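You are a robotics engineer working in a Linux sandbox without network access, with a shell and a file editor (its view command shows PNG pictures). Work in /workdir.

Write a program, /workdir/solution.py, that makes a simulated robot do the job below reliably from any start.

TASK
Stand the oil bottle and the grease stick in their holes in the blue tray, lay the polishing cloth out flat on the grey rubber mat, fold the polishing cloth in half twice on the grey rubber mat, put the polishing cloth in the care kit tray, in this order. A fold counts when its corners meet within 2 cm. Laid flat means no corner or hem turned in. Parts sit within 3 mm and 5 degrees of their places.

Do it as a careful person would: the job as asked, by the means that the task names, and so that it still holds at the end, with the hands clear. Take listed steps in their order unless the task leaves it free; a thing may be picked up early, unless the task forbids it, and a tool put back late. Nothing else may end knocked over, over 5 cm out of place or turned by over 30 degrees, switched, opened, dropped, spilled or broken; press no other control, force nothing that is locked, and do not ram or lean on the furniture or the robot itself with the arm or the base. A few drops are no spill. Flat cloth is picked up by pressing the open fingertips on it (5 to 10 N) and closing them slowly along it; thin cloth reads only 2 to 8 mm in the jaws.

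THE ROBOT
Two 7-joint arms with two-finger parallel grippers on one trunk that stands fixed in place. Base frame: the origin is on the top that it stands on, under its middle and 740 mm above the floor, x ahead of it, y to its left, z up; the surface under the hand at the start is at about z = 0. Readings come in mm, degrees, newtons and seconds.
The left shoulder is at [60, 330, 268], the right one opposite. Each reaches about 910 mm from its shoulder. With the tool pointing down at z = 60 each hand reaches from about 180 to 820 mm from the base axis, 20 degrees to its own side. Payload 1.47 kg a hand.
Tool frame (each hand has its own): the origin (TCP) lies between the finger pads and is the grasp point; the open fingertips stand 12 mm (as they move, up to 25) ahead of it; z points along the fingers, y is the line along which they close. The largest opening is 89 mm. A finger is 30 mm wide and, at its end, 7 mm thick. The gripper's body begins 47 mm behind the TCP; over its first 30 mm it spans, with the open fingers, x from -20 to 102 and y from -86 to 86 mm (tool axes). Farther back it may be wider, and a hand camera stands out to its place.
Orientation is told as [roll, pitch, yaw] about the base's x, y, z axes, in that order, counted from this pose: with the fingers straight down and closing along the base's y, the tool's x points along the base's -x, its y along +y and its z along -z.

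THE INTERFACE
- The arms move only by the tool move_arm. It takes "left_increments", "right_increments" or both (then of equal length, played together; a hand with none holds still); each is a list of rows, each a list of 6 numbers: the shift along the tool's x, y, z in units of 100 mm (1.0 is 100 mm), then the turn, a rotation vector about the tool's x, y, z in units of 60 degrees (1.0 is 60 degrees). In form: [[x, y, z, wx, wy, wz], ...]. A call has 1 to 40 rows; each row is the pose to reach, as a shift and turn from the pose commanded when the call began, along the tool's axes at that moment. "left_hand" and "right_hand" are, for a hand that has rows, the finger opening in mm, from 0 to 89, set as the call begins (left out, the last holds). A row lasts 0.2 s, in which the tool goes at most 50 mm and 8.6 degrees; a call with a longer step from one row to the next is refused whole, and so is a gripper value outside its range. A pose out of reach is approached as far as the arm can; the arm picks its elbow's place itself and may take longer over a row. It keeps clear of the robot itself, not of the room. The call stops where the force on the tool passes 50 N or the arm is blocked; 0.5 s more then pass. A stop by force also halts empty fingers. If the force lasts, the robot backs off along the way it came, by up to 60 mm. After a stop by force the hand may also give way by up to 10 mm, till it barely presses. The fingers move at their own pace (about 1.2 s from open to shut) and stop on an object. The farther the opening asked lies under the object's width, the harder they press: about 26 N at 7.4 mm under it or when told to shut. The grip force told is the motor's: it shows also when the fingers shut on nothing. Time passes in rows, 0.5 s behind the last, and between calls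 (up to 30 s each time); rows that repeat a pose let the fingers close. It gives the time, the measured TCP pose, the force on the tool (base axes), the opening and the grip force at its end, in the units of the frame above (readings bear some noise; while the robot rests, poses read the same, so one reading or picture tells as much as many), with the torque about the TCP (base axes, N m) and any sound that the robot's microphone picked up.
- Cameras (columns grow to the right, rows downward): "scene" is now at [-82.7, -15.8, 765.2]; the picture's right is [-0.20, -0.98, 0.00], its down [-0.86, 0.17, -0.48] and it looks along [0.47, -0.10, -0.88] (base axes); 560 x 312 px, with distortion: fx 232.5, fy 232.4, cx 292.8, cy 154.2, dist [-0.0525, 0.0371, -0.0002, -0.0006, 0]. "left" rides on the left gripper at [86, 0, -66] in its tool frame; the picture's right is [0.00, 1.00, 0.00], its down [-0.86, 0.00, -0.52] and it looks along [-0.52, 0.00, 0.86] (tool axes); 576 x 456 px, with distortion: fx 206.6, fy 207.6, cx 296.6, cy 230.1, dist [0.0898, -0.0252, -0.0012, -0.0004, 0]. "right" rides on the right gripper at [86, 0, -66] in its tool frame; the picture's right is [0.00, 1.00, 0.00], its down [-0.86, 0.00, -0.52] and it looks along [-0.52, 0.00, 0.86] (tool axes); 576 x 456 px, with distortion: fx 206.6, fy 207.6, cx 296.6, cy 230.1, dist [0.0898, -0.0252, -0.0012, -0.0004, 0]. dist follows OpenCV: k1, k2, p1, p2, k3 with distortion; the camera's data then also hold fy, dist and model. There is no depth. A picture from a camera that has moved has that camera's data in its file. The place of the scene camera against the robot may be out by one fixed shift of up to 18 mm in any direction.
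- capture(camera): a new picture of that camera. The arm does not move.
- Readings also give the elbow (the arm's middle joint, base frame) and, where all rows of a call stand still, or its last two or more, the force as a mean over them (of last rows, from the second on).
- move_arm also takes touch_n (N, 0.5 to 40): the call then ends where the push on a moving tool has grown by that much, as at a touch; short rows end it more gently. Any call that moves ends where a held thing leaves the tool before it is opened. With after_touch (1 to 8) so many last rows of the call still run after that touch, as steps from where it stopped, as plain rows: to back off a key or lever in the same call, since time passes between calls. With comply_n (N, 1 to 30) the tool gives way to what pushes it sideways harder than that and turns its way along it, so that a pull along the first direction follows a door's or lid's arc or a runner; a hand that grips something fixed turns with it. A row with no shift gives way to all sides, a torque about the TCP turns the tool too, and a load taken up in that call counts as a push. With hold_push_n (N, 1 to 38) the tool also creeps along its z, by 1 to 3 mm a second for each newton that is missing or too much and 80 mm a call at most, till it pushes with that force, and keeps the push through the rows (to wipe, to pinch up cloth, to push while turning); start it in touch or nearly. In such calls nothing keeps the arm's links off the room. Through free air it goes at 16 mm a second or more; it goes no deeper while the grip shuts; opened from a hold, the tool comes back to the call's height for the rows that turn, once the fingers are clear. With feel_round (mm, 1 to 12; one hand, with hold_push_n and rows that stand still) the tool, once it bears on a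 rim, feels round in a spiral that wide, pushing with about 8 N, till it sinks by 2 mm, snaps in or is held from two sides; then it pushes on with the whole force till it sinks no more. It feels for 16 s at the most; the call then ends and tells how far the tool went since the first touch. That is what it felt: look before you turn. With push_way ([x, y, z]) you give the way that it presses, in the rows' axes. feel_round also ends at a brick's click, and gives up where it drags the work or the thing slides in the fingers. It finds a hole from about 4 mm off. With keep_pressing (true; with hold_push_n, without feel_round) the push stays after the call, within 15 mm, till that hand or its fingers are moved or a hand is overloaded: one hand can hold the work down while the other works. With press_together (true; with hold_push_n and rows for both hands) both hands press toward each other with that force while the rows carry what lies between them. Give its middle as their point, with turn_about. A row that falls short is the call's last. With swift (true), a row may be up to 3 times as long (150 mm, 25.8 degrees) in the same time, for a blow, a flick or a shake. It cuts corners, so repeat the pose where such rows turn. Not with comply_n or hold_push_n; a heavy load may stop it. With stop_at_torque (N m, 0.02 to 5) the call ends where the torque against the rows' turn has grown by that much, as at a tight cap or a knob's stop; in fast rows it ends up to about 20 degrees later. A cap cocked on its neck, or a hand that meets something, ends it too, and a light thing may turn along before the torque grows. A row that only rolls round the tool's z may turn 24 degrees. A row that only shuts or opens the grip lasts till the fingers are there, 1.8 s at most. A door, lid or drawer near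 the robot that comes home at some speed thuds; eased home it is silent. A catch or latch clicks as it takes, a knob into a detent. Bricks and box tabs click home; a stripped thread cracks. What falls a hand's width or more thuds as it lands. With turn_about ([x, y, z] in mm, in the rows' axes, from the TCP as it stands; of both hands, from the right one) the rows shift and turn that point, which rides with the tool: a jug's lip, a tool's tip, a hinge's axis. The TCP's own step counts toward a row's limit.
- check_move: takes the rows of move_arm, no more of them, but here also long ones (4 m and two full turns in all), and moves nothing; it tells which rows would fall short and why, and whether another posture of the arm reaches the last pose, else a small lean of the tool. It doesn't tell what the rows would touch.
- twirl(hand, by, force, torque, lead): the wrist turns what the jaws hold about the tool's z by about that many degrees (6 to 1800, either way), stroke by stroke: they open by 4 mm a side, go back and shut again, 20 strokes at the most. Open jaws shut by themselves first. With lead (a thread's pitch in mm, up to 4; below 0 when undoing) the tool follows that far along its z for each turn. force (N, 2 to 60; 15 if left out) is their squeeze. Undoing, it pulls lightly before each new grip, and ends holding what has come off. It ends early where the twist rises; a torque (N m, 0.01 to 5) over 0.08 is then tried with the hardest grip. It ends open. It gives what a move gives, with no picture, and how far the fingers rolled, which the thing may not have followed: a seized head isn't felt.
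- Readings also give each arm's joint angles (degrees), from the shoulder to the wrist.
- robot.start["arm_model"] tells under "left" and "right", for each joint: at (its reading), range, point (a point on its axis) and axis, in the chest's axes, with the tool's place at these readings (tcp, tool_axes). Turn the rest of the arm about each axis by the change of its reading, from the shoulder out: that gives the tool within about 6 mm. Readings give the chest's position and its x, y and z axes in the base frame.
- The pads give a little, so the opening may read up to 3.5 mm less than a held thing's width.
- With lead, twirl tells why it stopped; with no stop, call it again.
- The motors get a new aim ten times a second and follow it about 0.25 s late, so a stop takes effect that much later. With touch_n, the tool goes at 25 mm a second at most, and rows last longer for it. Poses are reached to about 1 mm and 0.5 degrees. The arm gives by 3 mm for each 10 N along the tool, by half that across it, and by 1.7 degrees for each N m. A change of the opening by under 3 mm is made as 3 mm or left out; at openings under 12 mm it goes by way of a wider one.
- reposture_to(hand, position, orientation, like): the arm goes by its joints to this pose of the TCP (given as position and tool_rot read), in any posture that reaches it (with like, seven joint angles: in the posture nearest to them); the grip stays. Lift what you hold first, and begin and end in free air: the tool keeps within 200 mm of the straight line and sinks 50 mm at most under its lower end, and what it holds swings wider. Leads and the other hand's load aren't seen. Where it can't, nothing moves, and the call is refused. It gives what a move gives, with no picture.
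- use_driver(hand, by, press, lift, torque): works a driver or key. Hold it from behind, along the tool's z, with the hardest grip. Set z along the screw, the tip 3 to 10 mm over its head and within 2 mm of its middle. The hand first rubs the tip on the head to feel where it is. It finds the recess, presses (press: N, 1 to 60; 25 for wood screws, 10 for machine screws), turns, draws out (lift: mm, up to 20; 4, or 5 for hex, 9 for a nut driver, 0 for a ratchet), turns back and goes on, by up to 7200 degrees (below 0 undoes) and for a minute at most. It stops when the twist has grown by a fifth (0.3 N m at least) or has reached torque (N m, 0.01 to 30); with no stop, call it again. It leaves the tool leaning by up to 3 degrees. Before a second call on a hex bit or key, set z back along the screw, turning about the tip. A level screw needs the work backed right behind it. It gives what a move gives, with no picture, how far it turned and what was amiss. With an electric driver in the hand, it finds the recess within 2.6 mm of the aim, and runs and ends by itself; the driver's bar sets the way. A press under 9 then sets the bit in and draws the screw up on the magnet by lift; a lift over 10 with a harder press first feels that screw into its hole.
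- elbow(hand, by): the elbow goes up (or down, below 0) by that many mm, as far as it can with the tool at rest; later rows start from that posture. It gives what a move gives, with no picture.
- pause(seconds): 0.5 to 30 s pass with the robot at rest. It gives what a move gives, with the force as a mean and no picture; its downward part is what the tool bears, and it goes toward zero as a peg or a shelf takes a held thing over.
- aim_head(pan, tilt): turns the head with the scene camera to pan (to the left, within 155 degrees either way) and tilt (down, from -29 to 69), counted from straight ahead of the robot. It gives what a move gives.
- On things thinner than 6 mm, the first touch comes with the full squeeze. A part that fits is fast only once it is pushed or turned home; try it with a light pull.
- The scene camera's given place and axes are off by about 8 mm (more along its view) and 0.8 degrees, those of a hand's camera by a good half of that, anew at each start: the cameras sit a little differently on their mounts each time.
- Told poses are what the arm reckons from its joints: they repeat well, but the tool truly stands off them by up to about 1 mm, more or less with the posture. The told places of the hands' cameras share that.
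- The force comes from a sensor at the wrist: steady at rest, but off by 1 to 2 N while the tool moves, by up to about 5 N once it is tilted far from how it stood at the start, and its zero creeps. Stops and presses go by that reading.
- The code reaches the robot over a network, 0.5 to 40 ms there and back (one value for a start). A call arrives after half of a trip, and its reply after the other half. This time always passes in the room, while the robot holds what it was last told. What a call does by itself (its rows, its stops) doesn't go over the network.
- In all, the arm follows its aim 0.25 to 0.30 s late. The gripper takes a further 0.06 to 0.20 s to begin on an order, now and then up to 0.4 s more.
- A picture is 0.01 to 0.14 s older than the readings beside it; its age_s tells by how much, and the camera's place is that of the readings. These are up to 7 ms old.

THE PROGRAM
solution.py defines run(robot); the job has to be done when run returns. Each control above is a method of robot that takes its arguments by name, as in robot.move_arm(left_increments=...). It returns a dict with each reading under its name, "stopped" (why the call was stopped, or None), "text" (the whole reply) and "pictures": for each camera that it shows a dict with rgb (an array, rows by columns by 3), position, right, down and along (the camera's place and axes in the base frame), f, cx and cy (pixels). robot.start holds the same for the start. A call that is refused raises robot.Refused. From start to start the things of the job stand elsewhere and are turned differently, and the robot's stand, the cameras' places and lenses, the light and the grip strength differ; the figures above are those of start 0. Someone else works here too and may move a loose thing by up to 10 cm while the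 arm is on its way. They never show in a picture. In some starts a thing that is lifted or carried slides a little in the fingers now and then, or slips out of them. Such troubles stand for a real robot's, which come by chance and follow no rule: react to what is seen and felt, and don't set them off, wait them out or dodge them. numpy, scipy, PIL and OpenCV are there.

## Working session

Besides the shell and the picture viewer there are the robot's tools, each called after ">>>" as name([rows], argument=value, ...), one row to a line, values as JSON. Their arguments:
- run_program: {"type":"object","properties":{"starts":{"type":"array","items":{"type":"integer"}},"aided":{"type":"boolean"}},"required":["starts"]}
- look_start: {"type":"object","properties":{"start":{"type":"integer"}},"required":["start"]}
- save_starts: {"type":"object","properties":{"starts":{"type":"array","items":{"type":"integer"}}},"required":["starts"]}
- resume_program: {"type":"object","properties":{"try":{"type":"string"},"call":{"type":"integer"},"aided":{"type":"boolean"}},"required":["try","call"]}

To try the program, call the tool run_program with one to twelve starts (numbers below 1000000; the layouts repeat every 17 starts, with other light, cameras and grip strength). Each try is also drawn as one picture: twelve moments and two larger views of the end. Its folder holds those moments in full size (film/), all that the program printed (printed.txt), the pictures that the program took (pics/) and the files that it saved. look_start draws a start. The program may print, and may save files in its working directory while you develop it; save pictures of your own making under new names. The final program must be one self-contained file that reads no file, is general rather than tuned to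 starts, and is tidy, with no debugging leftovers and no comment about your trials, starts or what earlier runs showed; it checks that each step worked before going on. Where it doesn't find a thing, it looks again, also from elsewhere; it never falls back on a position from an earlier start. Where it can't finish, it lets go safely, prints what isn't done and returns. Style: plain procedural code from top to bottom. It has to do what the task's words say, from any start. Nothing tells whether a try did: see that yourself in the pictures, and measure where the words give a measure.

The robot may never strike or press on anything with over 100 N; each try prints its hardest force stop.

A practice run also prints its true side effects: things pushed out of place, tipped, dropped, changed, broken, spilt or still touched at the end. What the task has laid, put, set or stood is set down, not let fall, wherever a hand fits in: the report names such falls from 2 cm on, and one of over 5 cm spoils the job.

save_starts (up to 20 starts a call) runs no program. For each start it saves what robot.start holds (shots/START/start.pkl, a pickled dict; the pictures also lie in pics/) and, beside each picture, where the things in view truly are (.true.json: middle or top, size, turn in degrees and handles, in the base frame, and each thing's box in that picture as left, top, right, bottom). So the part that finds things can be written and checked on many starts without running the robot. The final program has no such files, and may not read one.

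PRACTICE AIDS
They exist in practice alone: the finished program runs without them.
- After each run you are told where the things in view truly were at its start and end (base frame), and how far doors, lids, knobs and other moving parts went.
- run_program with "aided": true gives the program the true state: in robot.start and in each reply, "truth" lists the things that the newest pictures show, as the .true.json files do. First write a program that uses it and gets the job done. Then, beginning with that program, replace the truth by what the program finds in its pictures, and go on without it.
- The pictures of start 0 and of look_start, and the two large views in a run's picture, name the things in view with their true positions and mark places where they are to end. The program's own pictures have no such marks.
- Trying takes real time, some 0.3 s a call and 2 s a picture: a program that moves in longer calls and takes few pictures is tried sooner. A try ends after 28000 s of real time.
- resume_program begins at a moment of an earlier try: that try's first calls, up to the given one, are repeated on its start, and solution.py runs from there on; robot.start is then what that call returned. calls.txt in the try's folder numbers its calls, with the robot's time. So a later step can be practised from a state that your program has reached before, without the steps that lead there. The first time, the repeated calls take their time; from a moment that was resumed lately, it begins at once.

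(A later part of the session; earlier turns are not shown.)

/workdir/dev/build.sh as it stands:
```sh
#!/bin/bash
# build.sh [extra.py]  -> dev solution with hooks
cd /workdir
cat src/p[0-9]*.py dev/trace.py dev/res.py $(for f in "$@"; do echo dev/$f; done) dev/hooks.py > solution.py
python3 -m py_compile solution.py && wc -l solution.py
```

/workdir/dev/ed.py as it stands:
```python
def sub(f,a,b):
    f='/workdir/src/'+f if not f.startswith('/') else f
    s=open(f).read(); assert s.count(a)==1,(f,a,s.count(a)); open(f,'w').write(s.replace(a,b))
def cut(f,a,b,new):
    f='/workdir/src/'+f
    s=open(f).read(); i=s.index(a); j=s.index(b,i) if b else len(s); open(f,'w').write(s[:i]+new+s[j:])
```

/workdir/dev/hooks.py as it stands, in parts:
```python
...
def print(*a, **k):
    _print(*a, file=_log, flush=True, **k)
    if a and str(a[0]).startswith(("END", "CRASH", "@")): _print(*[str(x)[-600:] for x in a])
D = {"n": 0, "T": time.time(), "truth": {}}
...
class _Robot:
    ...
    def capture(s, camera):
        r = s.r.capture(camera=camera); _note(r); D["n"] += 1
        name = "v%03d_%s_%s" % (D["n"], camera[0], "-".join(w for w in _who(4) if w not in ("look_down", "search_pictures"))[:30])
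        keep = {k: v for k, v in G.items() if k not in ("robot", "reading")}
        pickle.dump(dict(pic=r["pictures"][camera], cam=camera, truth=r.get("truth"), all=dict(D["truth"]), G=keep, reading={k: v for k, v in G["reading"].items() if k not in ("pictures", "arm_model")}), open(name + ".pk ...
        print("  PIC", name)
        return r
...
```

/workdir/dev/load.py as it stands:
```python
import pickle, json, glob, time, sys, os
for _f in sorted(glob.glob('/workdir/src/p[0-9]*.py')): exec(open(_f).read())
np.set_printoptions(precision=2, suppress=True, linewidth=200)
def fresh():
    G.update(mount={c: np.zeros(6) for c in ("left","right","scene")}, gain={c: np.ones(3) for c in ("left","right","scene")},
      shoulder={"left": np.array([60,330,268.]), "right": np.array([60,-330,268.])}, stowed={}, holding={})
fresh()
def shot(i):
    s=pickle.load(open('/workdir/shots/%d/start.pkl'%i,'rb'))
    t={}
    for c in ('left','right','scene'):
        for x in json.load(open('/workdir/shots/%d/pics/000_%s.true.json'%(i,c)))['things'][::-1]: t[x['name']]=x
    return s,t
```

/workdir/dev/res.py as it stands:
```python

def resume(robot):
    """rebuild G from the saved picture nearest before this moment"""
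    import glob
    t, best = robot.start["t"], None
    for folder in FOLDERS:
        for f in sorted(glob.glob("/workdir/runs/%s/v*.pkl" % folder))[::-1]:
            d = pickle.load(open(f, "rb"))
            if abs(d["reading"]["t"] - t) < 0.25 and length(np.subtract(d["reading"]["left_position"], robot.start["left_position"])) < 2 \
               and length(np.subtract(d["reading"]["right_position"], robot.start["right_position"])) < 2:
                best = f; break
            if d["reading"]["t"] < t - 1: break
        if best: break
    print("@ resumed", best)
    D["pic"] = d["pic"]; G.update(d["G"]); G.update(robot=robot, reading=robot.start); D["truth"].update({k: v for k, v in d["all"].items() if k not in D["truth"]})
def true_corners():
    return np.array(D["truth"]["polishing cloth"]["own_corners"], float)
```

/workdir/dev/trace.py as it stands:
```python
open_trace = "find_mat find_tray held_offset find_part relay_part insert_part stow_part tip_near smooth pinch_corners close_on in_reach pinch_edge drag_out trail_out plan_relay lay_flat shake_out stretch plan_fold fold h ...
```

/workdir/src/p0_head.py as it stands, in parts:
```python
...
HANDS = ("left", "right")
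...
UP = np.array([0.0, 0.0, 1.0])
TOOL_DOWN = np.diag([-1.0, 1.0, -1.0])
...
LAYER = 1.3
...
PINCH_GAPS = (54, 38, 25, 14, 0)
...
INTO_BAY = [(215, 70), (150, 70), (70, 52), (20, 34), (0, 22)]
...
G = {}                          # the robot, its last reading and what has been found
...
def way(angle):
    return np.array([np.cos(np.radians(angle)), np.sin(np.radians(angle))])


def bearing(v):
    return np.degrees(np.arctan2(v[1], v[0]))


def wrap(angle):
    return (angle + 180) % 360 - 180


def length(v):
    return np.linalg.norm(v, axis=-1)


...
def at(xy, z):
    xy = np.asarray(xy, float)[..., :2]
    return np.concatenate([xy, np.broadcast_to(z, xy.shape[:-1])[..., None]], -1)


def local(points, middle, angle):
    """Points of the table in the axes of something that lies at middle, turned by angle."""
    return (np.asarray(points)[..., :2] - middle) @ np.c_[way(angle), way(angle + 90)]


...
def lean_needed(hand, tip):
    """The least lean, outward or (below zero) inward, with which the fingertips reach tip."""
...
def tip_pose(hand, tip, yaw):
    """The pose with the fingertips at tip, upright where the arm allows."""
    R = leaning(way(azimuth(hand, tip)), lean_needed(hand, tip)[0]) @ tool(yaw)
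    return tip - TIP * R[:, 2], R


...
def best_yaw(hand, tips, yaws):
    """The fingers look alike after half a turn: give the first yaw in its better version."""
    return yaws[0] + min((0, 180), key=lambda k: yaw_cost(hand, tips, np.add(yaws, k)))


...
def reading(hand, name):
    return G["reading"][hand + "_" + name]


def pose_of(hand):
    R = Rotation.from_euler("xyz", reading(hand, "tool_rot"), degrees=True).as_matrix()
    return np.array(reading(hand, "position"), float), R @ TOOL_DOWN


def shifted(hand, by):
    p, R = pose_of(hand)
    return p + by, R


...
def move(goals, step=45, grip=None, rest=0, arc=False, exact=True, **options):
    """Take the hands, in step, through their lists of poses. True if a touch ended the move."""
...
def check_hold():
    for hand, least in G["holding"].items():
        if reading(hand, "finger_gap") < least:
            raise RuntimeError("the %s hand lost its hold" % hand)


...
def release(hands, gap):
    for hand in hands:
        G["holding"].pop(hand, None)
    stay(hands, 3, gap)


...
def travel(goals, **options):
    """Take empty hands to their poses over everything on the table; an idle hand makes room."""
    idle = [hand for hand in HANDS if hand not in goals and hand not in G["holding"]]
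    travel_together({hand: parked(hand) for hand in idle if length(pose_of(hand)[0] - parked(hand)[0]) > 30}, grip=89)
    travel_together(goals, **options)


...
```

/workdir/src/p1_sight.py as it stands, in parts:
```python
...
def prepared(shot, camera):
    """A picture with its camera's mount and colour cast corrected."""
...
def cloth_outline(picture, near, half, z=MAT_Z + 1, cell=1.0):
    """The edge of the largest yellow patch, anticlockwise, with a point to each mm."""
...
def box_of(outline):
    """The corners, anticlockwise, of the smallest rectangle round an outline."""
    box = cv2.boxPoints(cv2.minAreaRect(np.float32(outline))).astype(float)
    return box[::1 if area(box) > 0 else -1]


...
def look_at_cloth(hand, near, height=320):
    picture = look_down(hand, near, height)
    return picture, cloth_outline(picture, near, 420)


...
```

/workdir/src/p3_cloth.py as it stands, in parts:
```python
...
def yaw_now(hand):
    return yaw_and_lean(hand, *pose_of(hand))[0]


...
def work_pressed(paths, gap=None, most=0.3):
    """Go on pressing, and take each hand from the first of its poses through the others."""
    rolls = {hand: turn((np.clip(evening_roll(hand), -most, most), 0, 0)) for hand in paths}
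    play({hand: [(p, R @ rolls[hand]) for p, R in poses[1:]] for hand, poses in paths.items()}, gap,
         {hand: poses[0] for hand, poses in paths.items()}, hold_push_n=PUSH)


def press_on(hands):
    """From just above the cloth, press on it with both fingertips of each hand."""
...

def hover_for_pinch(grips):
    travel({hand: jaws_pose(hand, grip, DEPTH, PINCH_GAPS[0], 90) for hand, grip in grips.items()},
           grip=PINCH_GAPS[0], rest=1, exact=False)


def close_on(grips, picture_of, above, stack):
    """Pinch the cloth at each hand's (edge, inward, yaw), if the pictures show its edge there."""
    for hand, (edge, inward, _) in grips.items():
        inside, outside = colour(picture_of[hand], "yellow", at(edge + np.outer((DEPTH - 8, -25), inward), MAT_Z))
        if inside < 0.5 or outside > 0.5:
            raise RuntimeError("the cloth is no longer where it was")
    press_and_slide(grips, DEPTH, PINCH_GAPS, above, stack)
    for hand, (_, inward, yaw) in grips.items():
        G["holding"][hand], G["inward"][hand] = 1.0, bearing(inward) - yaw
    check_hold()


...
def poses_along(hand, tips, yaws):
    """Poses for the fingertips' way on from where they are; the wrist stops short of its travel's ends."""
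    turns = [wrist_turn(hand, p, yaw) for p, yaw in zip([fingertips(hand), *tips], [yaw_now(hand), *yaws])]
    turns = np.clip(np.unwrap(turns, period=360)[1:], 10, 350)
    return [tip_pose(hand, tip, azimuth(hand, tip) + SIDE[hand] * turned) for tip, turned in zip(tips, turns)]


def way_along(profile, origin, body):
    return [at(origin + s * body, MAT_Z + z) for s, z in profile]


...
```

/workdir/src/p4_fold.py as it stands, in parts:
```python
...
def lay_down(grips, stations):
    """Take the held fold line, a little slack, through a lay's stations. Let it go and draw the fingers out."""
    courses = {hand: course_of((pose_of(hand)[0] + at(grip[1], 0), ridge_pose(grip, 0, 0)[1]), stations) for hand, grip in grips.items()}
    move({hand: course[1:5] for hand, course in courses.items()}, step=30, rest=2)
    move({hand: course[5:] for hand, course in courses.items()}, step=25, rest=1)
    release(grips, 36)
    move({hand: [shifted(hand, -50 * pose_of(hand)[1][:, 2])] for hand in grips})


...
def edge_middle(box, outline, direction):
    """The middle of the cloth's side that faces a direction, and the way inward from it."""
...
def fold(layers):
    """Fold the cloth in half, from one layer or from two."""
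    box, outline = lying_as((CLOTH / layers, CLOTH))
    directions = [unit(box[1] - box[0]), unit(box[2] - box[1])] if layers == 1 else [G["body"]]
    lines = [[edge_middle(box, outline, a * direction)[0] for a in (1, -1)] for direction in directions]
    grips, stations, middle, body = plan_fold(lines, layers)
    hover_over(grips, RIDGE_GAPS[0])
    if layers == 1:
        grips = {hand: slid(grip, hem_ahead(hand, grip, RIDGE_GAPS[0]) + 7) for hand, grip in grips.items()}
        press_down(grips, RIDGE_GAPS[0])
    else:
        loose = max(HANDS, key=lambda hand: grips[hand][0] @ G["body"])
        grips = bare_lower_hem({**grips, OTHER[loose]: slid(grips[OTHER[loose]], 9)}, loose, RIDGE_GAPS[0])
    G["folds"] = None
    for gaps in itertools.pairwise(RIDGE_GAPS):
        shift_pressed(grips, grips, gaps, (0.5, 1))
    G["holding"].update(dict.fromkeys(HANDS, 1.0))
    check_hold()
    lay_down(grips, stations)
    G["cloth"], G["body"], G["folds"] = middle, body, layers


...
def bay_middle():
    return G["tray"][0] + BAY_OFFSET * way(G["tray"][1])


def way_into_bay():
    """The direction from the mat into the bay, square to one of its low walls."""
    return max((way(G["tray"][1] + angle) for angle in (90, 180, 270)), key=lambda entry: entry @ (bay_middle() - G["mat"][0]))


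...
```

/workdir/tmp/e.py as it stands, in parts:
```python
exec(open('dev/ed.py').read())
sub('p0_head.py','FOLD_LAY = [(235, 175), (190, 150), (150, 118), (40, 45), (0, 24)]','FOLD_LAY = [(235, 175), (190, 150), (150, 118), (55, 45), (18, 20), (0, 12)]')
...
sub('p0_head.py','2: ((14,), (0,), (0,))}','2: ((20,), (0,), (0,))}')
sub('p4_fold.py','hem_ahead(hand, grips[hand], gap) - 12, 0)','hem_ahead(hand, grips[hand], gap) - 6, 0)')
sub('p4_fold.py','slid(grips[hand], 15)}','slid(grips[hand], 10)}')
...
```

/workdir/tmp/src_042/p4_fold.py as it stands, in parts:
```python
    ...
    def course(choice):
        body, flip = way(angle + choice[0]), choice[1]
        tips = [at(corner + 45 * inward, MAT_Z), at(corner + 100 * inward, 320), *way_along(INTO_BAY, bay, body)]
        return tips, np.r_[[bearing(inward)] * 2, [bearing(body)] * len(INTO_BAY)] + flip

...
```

View /workdir/tmp/a.png

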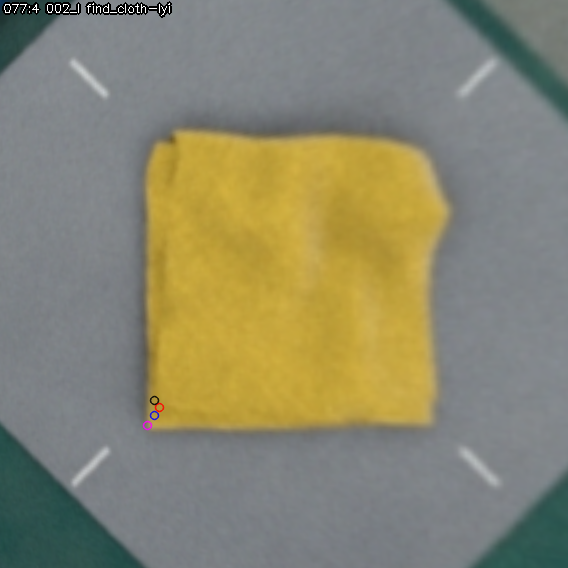

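```bash
cd /workdir && grep -n "move_arm\|TEXT" runs/077_start4/log.txt | tail -9 | cut -c1-220; python3 - <<'E'
exec(open('/workdir/dev/load.py').read())
d=pickle.load(open(sorted(glob.glob('/workdir/runs/077_start4/v*.pkl'))[-1],'rb')); G.update(d['G'])
e=way_into_bay()
for t in way_along(INTO_BAY,bay_middle()+58*e,-e):
    p,R=tip_pose('left',t,135); print(t,p,lean_needed('left',t),Rotation.from_matrix(R@TOOL_DOWN).as_euler('xyz',degrees=True))
s,_=shot(4); print(s['arm_model']['left'])
E
```

```text
11:  358.1 move_arm<travel | l [555.8  -3.6 112.4] [ 0  0 89] F[ 0  0 -1] g54.0/0  
13:  360.2 move_arm<close_on | l [557.9  -3.6  41.2] [ 5  0 89] F[ 0  0 -1] g54.0/0  C [[410,79,4],[405,82,8],[399,86,10],[414,82,14]] top 36 open 0.26
14:  361.9 move_arm<press_on | l [558.6  -3.6  26.7] [ 4  0 89] F[0 1 6] g54.7/2  C [[410,79,4],[405,82,8],[399,86,11],[414,82,14]] top 22 open 0.27
15:  362.9 move_arm<press_on | l [558.6  -3.6  26.4] [ 4  0 89] F[-1  2  8] g55.3/2  C [[410,79,4],[405,82,8],[399,86,11],[414,82,14]] top 22 open 0.27
16:  363.8 move_arm<close_on | l [555.6  -3.5  29.2] [ 5  0 89] F[6 0 6] g39.1/2  C [[410,79,4],[405,82,8],[399,86,11],[416,81,15]] top 22 open 0.27
17:  364.8 move_arm<close_on | l [551.   -3.3  30.1] [ 7  0 89] F[7 0 9] g24.3/4  C [[410,79,4],[405,82,8],[399,86,11],[416,81,15]] top 25 open 0.26
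18:  365.7 move_arm<close_on | l [548.5  -3.3  30.3] [11  0 89] F[ 8 -1  9] g15.6/3  C [[410,79,4],[405,82,8],[399,86,10],[416,81,15]] top 24 open 0.26
19:  367.2 move_arm<close_on | l [542.8  -3.1  29.8] [13  0 89] F[8 0 7] g12.3/25  C [[410,79,4],[403,82,8],[397,86,11],[414,81,15]] top 25 open 0.25
21:  373.0 move_arm<stow_cloth | l [796.7 265.4  38.4] [ -8   8 134] F[0 0 1] g12.0/24  C [[643,205,5],[641,202,12],[637,203,14],[652,218,17]] top 35 open 0.25
[656.2  113.97  73.  ] [656.2  113.97  98.  ] (np.float64(0.0), np.float64(0.0)) [  0.   0. 135.]
[702.16 159.93  73.  ] [702.16 159.93  98.  ] (np.float64(0.0), np.float64(0.0)) [  0.   0. 135.]
[758.73 216.5   55.  ] [757.01 216.78  79.94] (np.float64(4.0), np.float64(0.0)) [ -2.34   3.25 134.93]
[794.08 251.86  37.  ] [789.77 252.32  61.62] (np.float64(10.0), np.float64(0.0)) [ -6.32   7.77 134.57]
[808.23 266.    25.  ] [803.05 266.44  49.45] (np.float64(12.0), np.float64(0.0)) [ -7.8    9.15 134.38]
{'at': [48.26, -15.56, -10.38, 122.98, -2.9, 72.34, -140.86], 'range': [[-175.0, 175.0], [-116.0, 118.0], [-175.0, 175.0], [-3.0, 181.0], [-175.0, 175.0], [-95.0, 178.0], [-175.0, 175.0]], 'point': [[60.0, 330.0, 0.0], [60.0, 330.0, 0.0], [7.7, 388.6, 282.3], [47.8, 357.8, 296.1], [321.7, 140.1, 266.1], [321.7, 140.1, 266.1], [380.7, 92.1, 169.2]], 'axis': [[0.0, 0.0, -1.0], [0.7461, 0.6658, 0.0], [0.1786, -0.2002, -0.9633], [0.6184, 0.7844, -0.0483], [-0.7392, 0.6014, 0.303], [0.6311, 0.7757, 0.0], [-0.0003, 0.0003, 1.0]], 'slides': [False, False, False, False, False, False, False], 'tcp': [380.7, 92.0, 19.4], 'tool_axes': [[-1.0, -0.0003, -0.0003], [-0.0003, 1.0, -0.0003], [0.0003, -0.0003, -1.0]]}
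```

```bash
cd /workdir && python3 - <<'E'
exec(open('dev/ed.py').read())
sub('p3_cloth.py','''    for hand, (_, inward, yaw) in grips.items():
        G["holding"][hand], G["inward"][hand] = 1.0, bearing(inward) - yaw
    check_hold()
''','''    G["inward"].update({hand: bearing(inward) - yaw for hand, (_, inward, yaw) in grips.items()})
    take_up(grips)
''')
sub('p3_cloth.py','''def hover_for_pinch(''','''def take_up(hands):
    """Lift what has been pinched a little. The arms spring back from pressing, and longer moves are true again."""
    G["holding"].update(dict.fromkeys(hands, 1.0))
    move({hand: [shifted(hand, 14 * UP)] for hand in hands}, rest=1)


def hover_for_pinch(''')
sub('p4_fold.py','''    move({hand: course[1:5] for hand, course in courses.items()}, step=30, rest=2)
''','''    take_up(grips)
    move({hand: course[1:5] for hand, course in courses.items()}, step=30, rest=2)
''')
sub('p4_fold.py','''    G["holding"].update(dict.fromkeys(HANDS, 1.0))
    check_hold()
''','')
sub('p4_fold.py','"""Take the held fold line, a little slack,','"""Take the pinched fold line, a little slack,')
E
cat > dev/olib.py <<'E'
def pairs():
    c = true_corners(); return "pairs %.0f" % max(length(c[i] - c[j]) for i in range(4) for j in range(i))
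def offs(body, order=None):
    c = true_corners()
    if "order" not in D: D["order"] = np.argsort(c[:, 2])
    c = c[D["order"]]; l = local(c, c[0, :2], bearing(body))
    return " ".join("(%3.0f %3.0f z%2.0f)" % (*p, z) for p, z in zip(l, c[:, 2])) + " top %d " % D["truth"]["polishing cloth"]["top_z"] + pairs()
def try_stow(profile, lift, end=58, wipe=0):
    picture = prepared(D["pic"], "left"); outline = cloth_outline(picture, G["cloth"], 420); box = box_of(outline)
    edge, inward = edge_middle(box, outline, -G["body"]); print("@ mat ", offs(inward))
    entry = way_into_bay()
    tips = [at(edge + 20 * inward, lift), *way_along(profile, bay_middle() + end * entry, -entry)]
    turns = np.r_[0, np.full(len(profile), wrap(bearing(-entry) - bearing(inward)))]
    grips = {"left": (edge, inward, best_yaw("left", tips, bearing(inward) + 90 + turns))}
    hover_for_pinch(grips)
    close_on(grips, {"left": capture("left")}, 16, 4 * LAYER); print("@ grip", offs(inward), reading("left", "finger_gap"))
    poses = poses_along("left", tips, yaw_now("left") + turns)
    move({"left": poses[:2]}, step=20, rest=1); print("@ gate", offs(-entry))
    move({"left": poses[2:]}, step=20, rest=1); print("@ end ", offs(-entry))
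    release(["left"], 45)
    move({"left": [shifted("left", 70 * UP)]}); print("@ free", offs(-entry), local(true_corners(), bay_middle(), bearing(entry))[:, 0])
    G["cloth"] = bay_middle(); look_at_cloth("left", G["cloth"], 200)
    if wipe:
        corner = true_corners()[:, :2].mean(0); mid = bay_middle(); side = np.sign((corner - mid) @ way(bearing(entry) + 90)) * way(bearing(entry) + 90)
        spot = at(corner + 70 * entry - 35 * side, 12); yaw = yaw_now("left")
        travel({"left": tip_pose("left", spot + 50 * UP, yaw)}, grip=20)
        move({"left": [tip_pose("left", spot + 10 * UP, yaw)]}, rest=2); press_on(["left"])
        p, R = pose_of("left")
        work_pressed({"left": [(p - at(k * wipe / 3 * entry, 0), R) for k in (0, 1, 2, 3, 3)]})
        move({"left": [shifted("left", 70 * UP)]}); print("@ wipe", offs(-entry)); look_at_cloth("left", G["cloth"], 200)
E
cat > dev/o1.py <<'E'
FOLDERS = ["076_start4"]
def run(robot):
    resume(robot); try_stow(INTO_BAY, 50, wipe=12)
E
dev/build.sh olib.py o1.py
```

```text
1796 solution.py
```

>>> resume_program(try="076_start4", call=192, aided=true)

```text
start 4: the program ran to its end; ended at 382 s after 23 calls; force stops 0; side effects: none; picture: runs/078_start4/film.png
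truly, at the start (base frame, mm): rail oil bottle middle [424.0, -268.0, 47.0], turned 171.0 degrees; grease stick middle [254.0, -351.0, 32.0], turned 160.0 degrees; polishing cloth middle [185.0, -189.0, 21.0], its own corners [[85.0, -235.0, 1.0], [143.0, -126.0, 1.0], [287.0, -209.0, 1.0], [263.0, -322.0, 1.0]], 32% lying open; grey rubber mat top [491.0, 4.0, 3.0], turned 45.0 degrees; care kit tray top [767.0, 223.0, 4.0], turned 45.0 degrees
truly, at the end (base frame, mm): rail oil bottle middle [616.0, 278.0, 53.0], turned -119.0 degrees; grease stick middle [712.0, 374.0, 38.0], turned -105.0 degrees; polishing cloth middle [756.0, 213.0, 8.0], its own corners [[645.0, 199.0, 5.0], [644.0, 197.0, 11.0], [640.0, 197.0, 13.0], [651.0, 211.0, 16.0]], 27% lying open; grey rubber mat top [491.0, 4.0, 3.0], turned 45.0 degrees; care kit tray top [767.0, 223.0, 4.0], turned 45.0 degrees; care kit tray middle [746.0, 244.0, 15.0], turned 45.0 degrees
@ resumed /workdir/runs/076_start4/v005_l_look_at_cloth-find_cloth-lying.pkl
@ mat  (  0   0 z 4) (  5  -3 z 8) ( 11  -7 z10) ( -4  -3 z14) top 36 pairs 16
@ grip (  0   0 z 4) ( 11  -1 z 8) ( 16  -5 z11) (  1  -2 z15) top 29 pairs 18 12.0
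@ gate (  0   0 z 4) (  6  -0 z 9) (  8  -3 z11) ( -9   2 z14) top 89 pairs 19
@ end  (  0   0 z 5) (  2   1 z12) (  5  -2 z15) (-16  -3 z17) top 45 pairs 21
@ free (  0   0 z 5) (  2   1 z12) (  5  -2 z15) (-15  -2 z17) top 24 pairs 20 [-94.9 -97.  -99.8 -80. ]
@ wipe (  0   0 z 5) (  2   1 z11) (  5  -2 z13) (-13  -4 z16) top 22 pairs 18
END C [[645,199,5],[644,197,11],[640,197,13],[651,211,16]] top 22 open 0.27 r [616 278  53] t0 g [712 374  38] t0 real 140
```

```bash
cd /workdir && cat > dev/o1.py <<'E'
FOLDERS = ["076_start4"]
def run(robot):
    resume(robot); try_stow([(260,160),(200,150),(140,115),(45,50),(0,22)], 150)
E
dev/build.sh olib.py o1.py
```

```text
1796 solution.py
```

>>> resume_program(try="076_start4", call=192, aided=true)

```text
start 4: the program ran to its end; ended at 373 s after 15 calls; force stops 0; side effects: none; picture: runs/079_start4/film.png
truly, at the start (base frame, mm): rail oil bottle middle [424.0, -268.0, 47.0], turned 171.0 degrees; grease stick middle [254.0, -351.0, 32.0], turned 160.0 degrees; polishing cloth middle [185.0, -189.0, 21.0], its own corners [[85.0, -235.0, 1.0], [143.0, -126.0, 1.0], [287.0, -209.0, 1.0], [263.0, -322.0, 1.0]], 32% lying open; grey rubber mat top [491.0, 4.0, 3.0], turned 45.0 degrees; care kit tray top [767.0, 223.0, 4.0], turned 45.0 degrees
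truly, at the end (base frame, mm): rail oil bottle middle [616.0, 278.0, 53.0], turned -119.0 degrees; grease stick middle [712.0, 374.0, 38.0], turned -105.0 degrees; polishing cloth middle [740.0, 197.0, 16.0], its own corners [[646.0, 216.0, 6.0], [655.0, 107.0, 4.0], [649.0, 109.0, 5.0], [656.0, 232.0, 15.0]], 29% lying open; grey rubber mat top [491.0, 4.0, 3.0], turned 45.0 degrees; care kit tray top [767.0, 223.0, 4.0], turned 45.0 degrees; care kit tray middle [746.0, 244.0, 15.0], turned 45.0 degrees
@ resumed /workdir/runs/076_start4/v005_l_look_at_cloth-find_cloth-lying.pkl
@ mat  (  0   0 z 4) (  5  -3 z 8) ( 11  -7 z10) ( -4  -3 z14) top 36 pairs 16
@ grip (  0   0 z 4) ( 11  -1 z 8) ( 16  -6 z11) (  1  -2 z15) top 28 pairs 18 12.0
@ gate (  0   0 z 9) (115  22 z 5) (119  18 z 7) ( 30  -2 z27) top 180 pairs 120
@ end  (  0   0 z 6) ( 71  83 z 4) ( 74  78 z 5) (-18  -4 z15) top 46 pairs 125
@ free (  0   0 z 6) ( 71  83 z 4) ( 74  78 z 5) (-18  -4 z15) top 45 pairs 125 [ -92.1 -162.8 -165.6  -73.7]
END C [[646,216,6],[655,107,4],[649,109,5],[656,232,15]] top 45 open 0.29 r [616 278  53] t0 g [712 374  38] t0 real 80
```

```bash
cd /workdir; python3 dev/tv2.py 3 155 0.85 runs/078*/v*look_at*.pkl runs/079*/v*look_at*.pkl
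```

```text
(no output)
```

View /workdir/tmp/a.png

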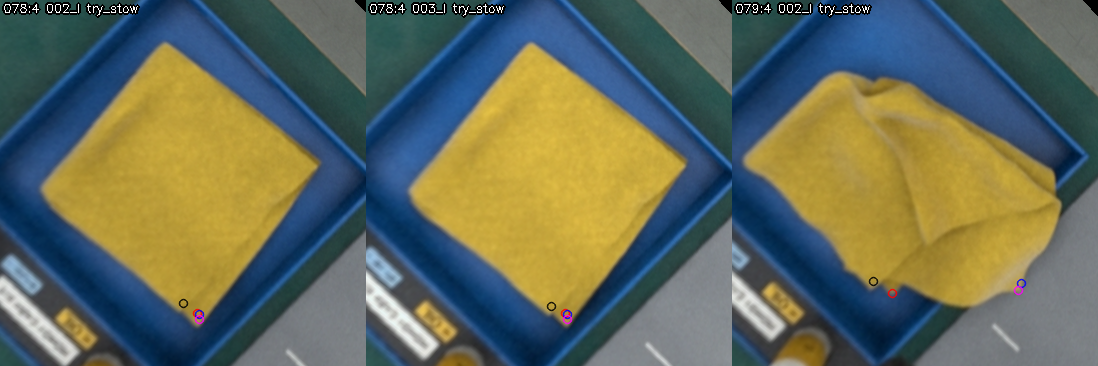

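```bash
cd /workdir
grep "move_arm" runs/078_start4/log.txt | tail -9 | cut -c1-220; grep "@ hang\|@ laid" runs/07[2-5]*/log.txt
```

```text
  370.7 move_arm<try_stow | l [803.2 267.1 119.4] [ -8  10 135] F[1 0 0] g45.2/0  C [[651,207,5],[650,205,12],[646,205,15],[660,219,17]] top 24 open 0.27
  372.2 move_arm<travel | l [769.3 217.3 224.8] [ -7  10 135] F[1 0 0] g88.7/0  
  374.1 move_arm<travel | l [725.6 234.3  86.8] [  0   0 135] F[0 0 0] g19.9/0  
  375.2 move_arm<try_stow | l [726.7 233.6  47. ] [  0   0 135] F[0 0 0] g19.9/0  C [[651,207,5],[650,205,12],[646,205,15],[660,219,17]] top 24 open 0.27
  377.0 move_arm<press_on | l [728.6 233.7  32.7] [  0   0 135] F[-2  0  9] g19.9/1  C [[653,207,5],[652,205,13],[649,206,16],[663,220,18]] top 23 open 0.27
  377.9 move_arm<press_on | l [729.  233.6  32.7] [ -1   0 135] F[-2  0 10] g19.9/0  C [[653,207,5],[653,205,13],[649,206,16],[663,220,18]] top 23 open 0.27
  379.3 move_arm<try_stow | l [722.4 227.1  32.7] [ -1   0 135] F[1 2 8] g19.9/0  C [[649,202,5],[648,200,13],[644,200,16],[658,215,18]] top 23 open 0.26
  380.2 move_arm<try_stow | l [718.2 225.2  94.1] [  0   0 135] F[ 0  0 -1] g19.9/0  C [[645,199,5],[644,197,11],[640,197,13],[651,211,16]] top 22 open 0.27
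  381.8 move_arm<travel | l [770.1 217.9 225.2] [ -7   9 135] F[1 0 0] g88.3/0  
runs/072_start4/log.txt:@ hang ( 12  -4 z27) (  2   2 z25) ( -3   5 z25) (-11  -3 z36) top 195 pairs 6 11 15 17 17 24 [4.0, 2.5] [0. 0. 1.]
runs/073_start4/log.txt:@ hang ( 11  -0 z25) (  2   0 z24) ( -6   3 z22) ( -7  -3 z33) top 191 pairs 9 9 13 13 18 20 [3.2, 2.1] [0. 0. 1.]
runs/074_start4/log.txt:@ hang (  8   1 z27) ( -1   3 z26) ( -3   0 z22) ( -4  -4 z33) top 192 pairs 6 9 11 12 13 15 [3.2, 2.1] [0. 0. 1.]
runs/074_start4/log.txt:@ laid (-10  -4 z 4) ( -2  -4 z 9) (  7   1 z 9) (  5   7 z12) top 34 pairs 6 9 10 13 18 20
runs/075_start4/log.txt:@ hang ( 11  -5 z27) (  1   2 z26) ( -2   5 z21) (-10  -2 z35) top 194 pairs 7 12 15 17 18 23 [3.2, 2.1] [0. 0. 1.]
runs/075_start4/log.txt:@ laid (  1  -1 z14) (  4   2 z 5) (  3   4 z 4) ( -8  -6 z 4) top 21 pairs 2 10 11 15 15 15
```

```bash
cd /workdir && cat >> dev/olib.py <<'E'
def try_wipe(by, back=60, inside=30, gap=20, across=False):
    body = G["body"]; corner = true_corners()[:, :2].mean(0)
    side = np.sign((corner - G["cloth"]) @ way(bearing(body) + 90)) * way(bearing(body) + 90)
    spot = at(corner - back * body - inside * side, 14); yaw = best_yaw("left", [spot], [bearing(body) + (0 if across else 90)])
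    print("@ before", offs(body))
    travel({"left": tip_pose("left", spot + 40 * UP, yaw)}, grip=gap)
    move({"left": [tip_pose("left", spot + 8 * UP, yaw)]}, rest=2); press_on(["left"]); print("@ pressed", offs(body))
    for k in range(2):
        p, R = pose_of("left")
        work_pressed({"left": [(p + at(k * by / 4 * body, 0), R) for k in (0, 1, 2, 2)]}); print("@ wiping", offs(body), np.round(reading("left", "contact_force")))
    move({"left": [shifted("left", 50 * UP)]}); print("@ wiped", offs(body))
    G["survey"] = G["survey"]; D["pic"] = G["robot"].capture(camera="left")["pictures"]["left"]
    look_at_cloth("left", G["cloth"]); D["pic"] = G["robot"].capture(camera="left")["pictures"]["left"]
E
cat > dev/o1.py <<'E'
FOLDERS = ["076_start4"]
DEPTH = 54; PINCH_GAPS = (66, 50, 36, 24, 14, 0)
def run(robot):
    resume(robot); try_wipe(12); try_stow([(215, 52), (150, 52), (70, 45), (20, 32), (0, 22)], 40)
E
dev/build.sh olib.py o1.py
```

```text
1810 solution.py
```

>>> resume_program(try="076_start4", call=192, aided=true)

```text
start 4: the program ran to its end; ended at 384 s after 27 calls; force stops 0; side effects: none; picture: runs/080_start4/film.png
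truly, at the start (base frame, mm): rail oil bottle middle [424.0, -268.0, 47.0], turned 171.0 degrees; grease stick middle [254.0, -351.0, 32.0], turned 160.0 degrees; polishing cloth middle [185.0, -189.0, 21.0], its own corners [[85.0, -235.0, 1.0], [143.0, -126.0, 1.0], [287.0, -209.0, 1.0], [263.0, -322.0, 1.0]], 32% lying open; grey rubber mat top [491.0, 4.0, 3.0], turned 45.0 degrees; care kit tray top [767.0, 223.0, 4.0], turned 45.0 degrees
truly, at the end (base frame, mm): rail oil bottle middle [616.0, 278.0, 53.0], turned -119.0 degrees; grease stick middle [712.0, 374.0, 38.0], turned -105.0 degrees; polishing cloth middle [777.0, 234.0, 9.0], its own corners [[663.0, 223.0, 6.0], [665.0, 222.0, 13.0], [662.0, 222.0, 16.0], [676.0, 234.0, 17.0]], 26% lying open; grey rubber mat top [491.0, 4.0, 3.0], turned 45.0 degrees; care kit tray top [767.0, 223.0, 4.0], turned 45.0 degrees; care kit tray middle [746.0, 244.0, 15.0], turned 45.0 degrees
@ resumed /workdir/runs/076_start4/v005_l_look_at_cloth-find_cloth-lying.pkl
@ before (  0   0 z 4) (  5  -3 z 8) ( 11  -7 z10) ( -4  -3 z14) top 36 pairs 16
@ pressed (  0   0 z 4) (  6  -3 z 8) ( 12  -7 z12) ( -5  -1 z17) top 36 pairs 19
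@ wiping (  0   0 z 4) (  5  -3 z 8) ( 11  -7 z11) ( -5  -1 z16) top 36 pairs 18 [3. 1. 7.]
@ wiping (  0   0 z 4) (  5  -3 z 9) ( 11  -7 z12) ( -2   0 z17) top 35 pairs 16 [ 4. -0.  8.]
@ wiped (  0   0 z 4) (  6  -3 z 8) ( 11  -7 z11) (  8  -0 z13) top 35 pairs 15
@ mat  (  0   0 z 4) (  6  -3 z 8) ( 11  -7 z11) (  8   0 z13) top 35 pairs 15
@ grip (  0   0 z 5) ( 11   0 z 7) ( 17  -4 z 9) (  5   0 z13) top 45 pairs 18 4.0
@ gate (  0   0 z 4) (  1  -0 z10) (  4  -2 z12) (-14   4 z14) top 89 pairs 19
@ end  (  0   0 z 6) ( -1   2 z13) (  1  -1 z16) (-18   1 z17) top 62 pairs 21
@ free (  0   0 z 6) ( -1   2 z13) (  1  -0 z16) (-17   1 z17) top 34 pairs 20 [-75.1 -74.4 -76.5 -58.1]
END C [[663,223,6],[665,222,13],[662,222,16],[676,234,17]] top 34 open 0.26 r [616 278  53] t0 g [712 374  38] t0 real 111
```

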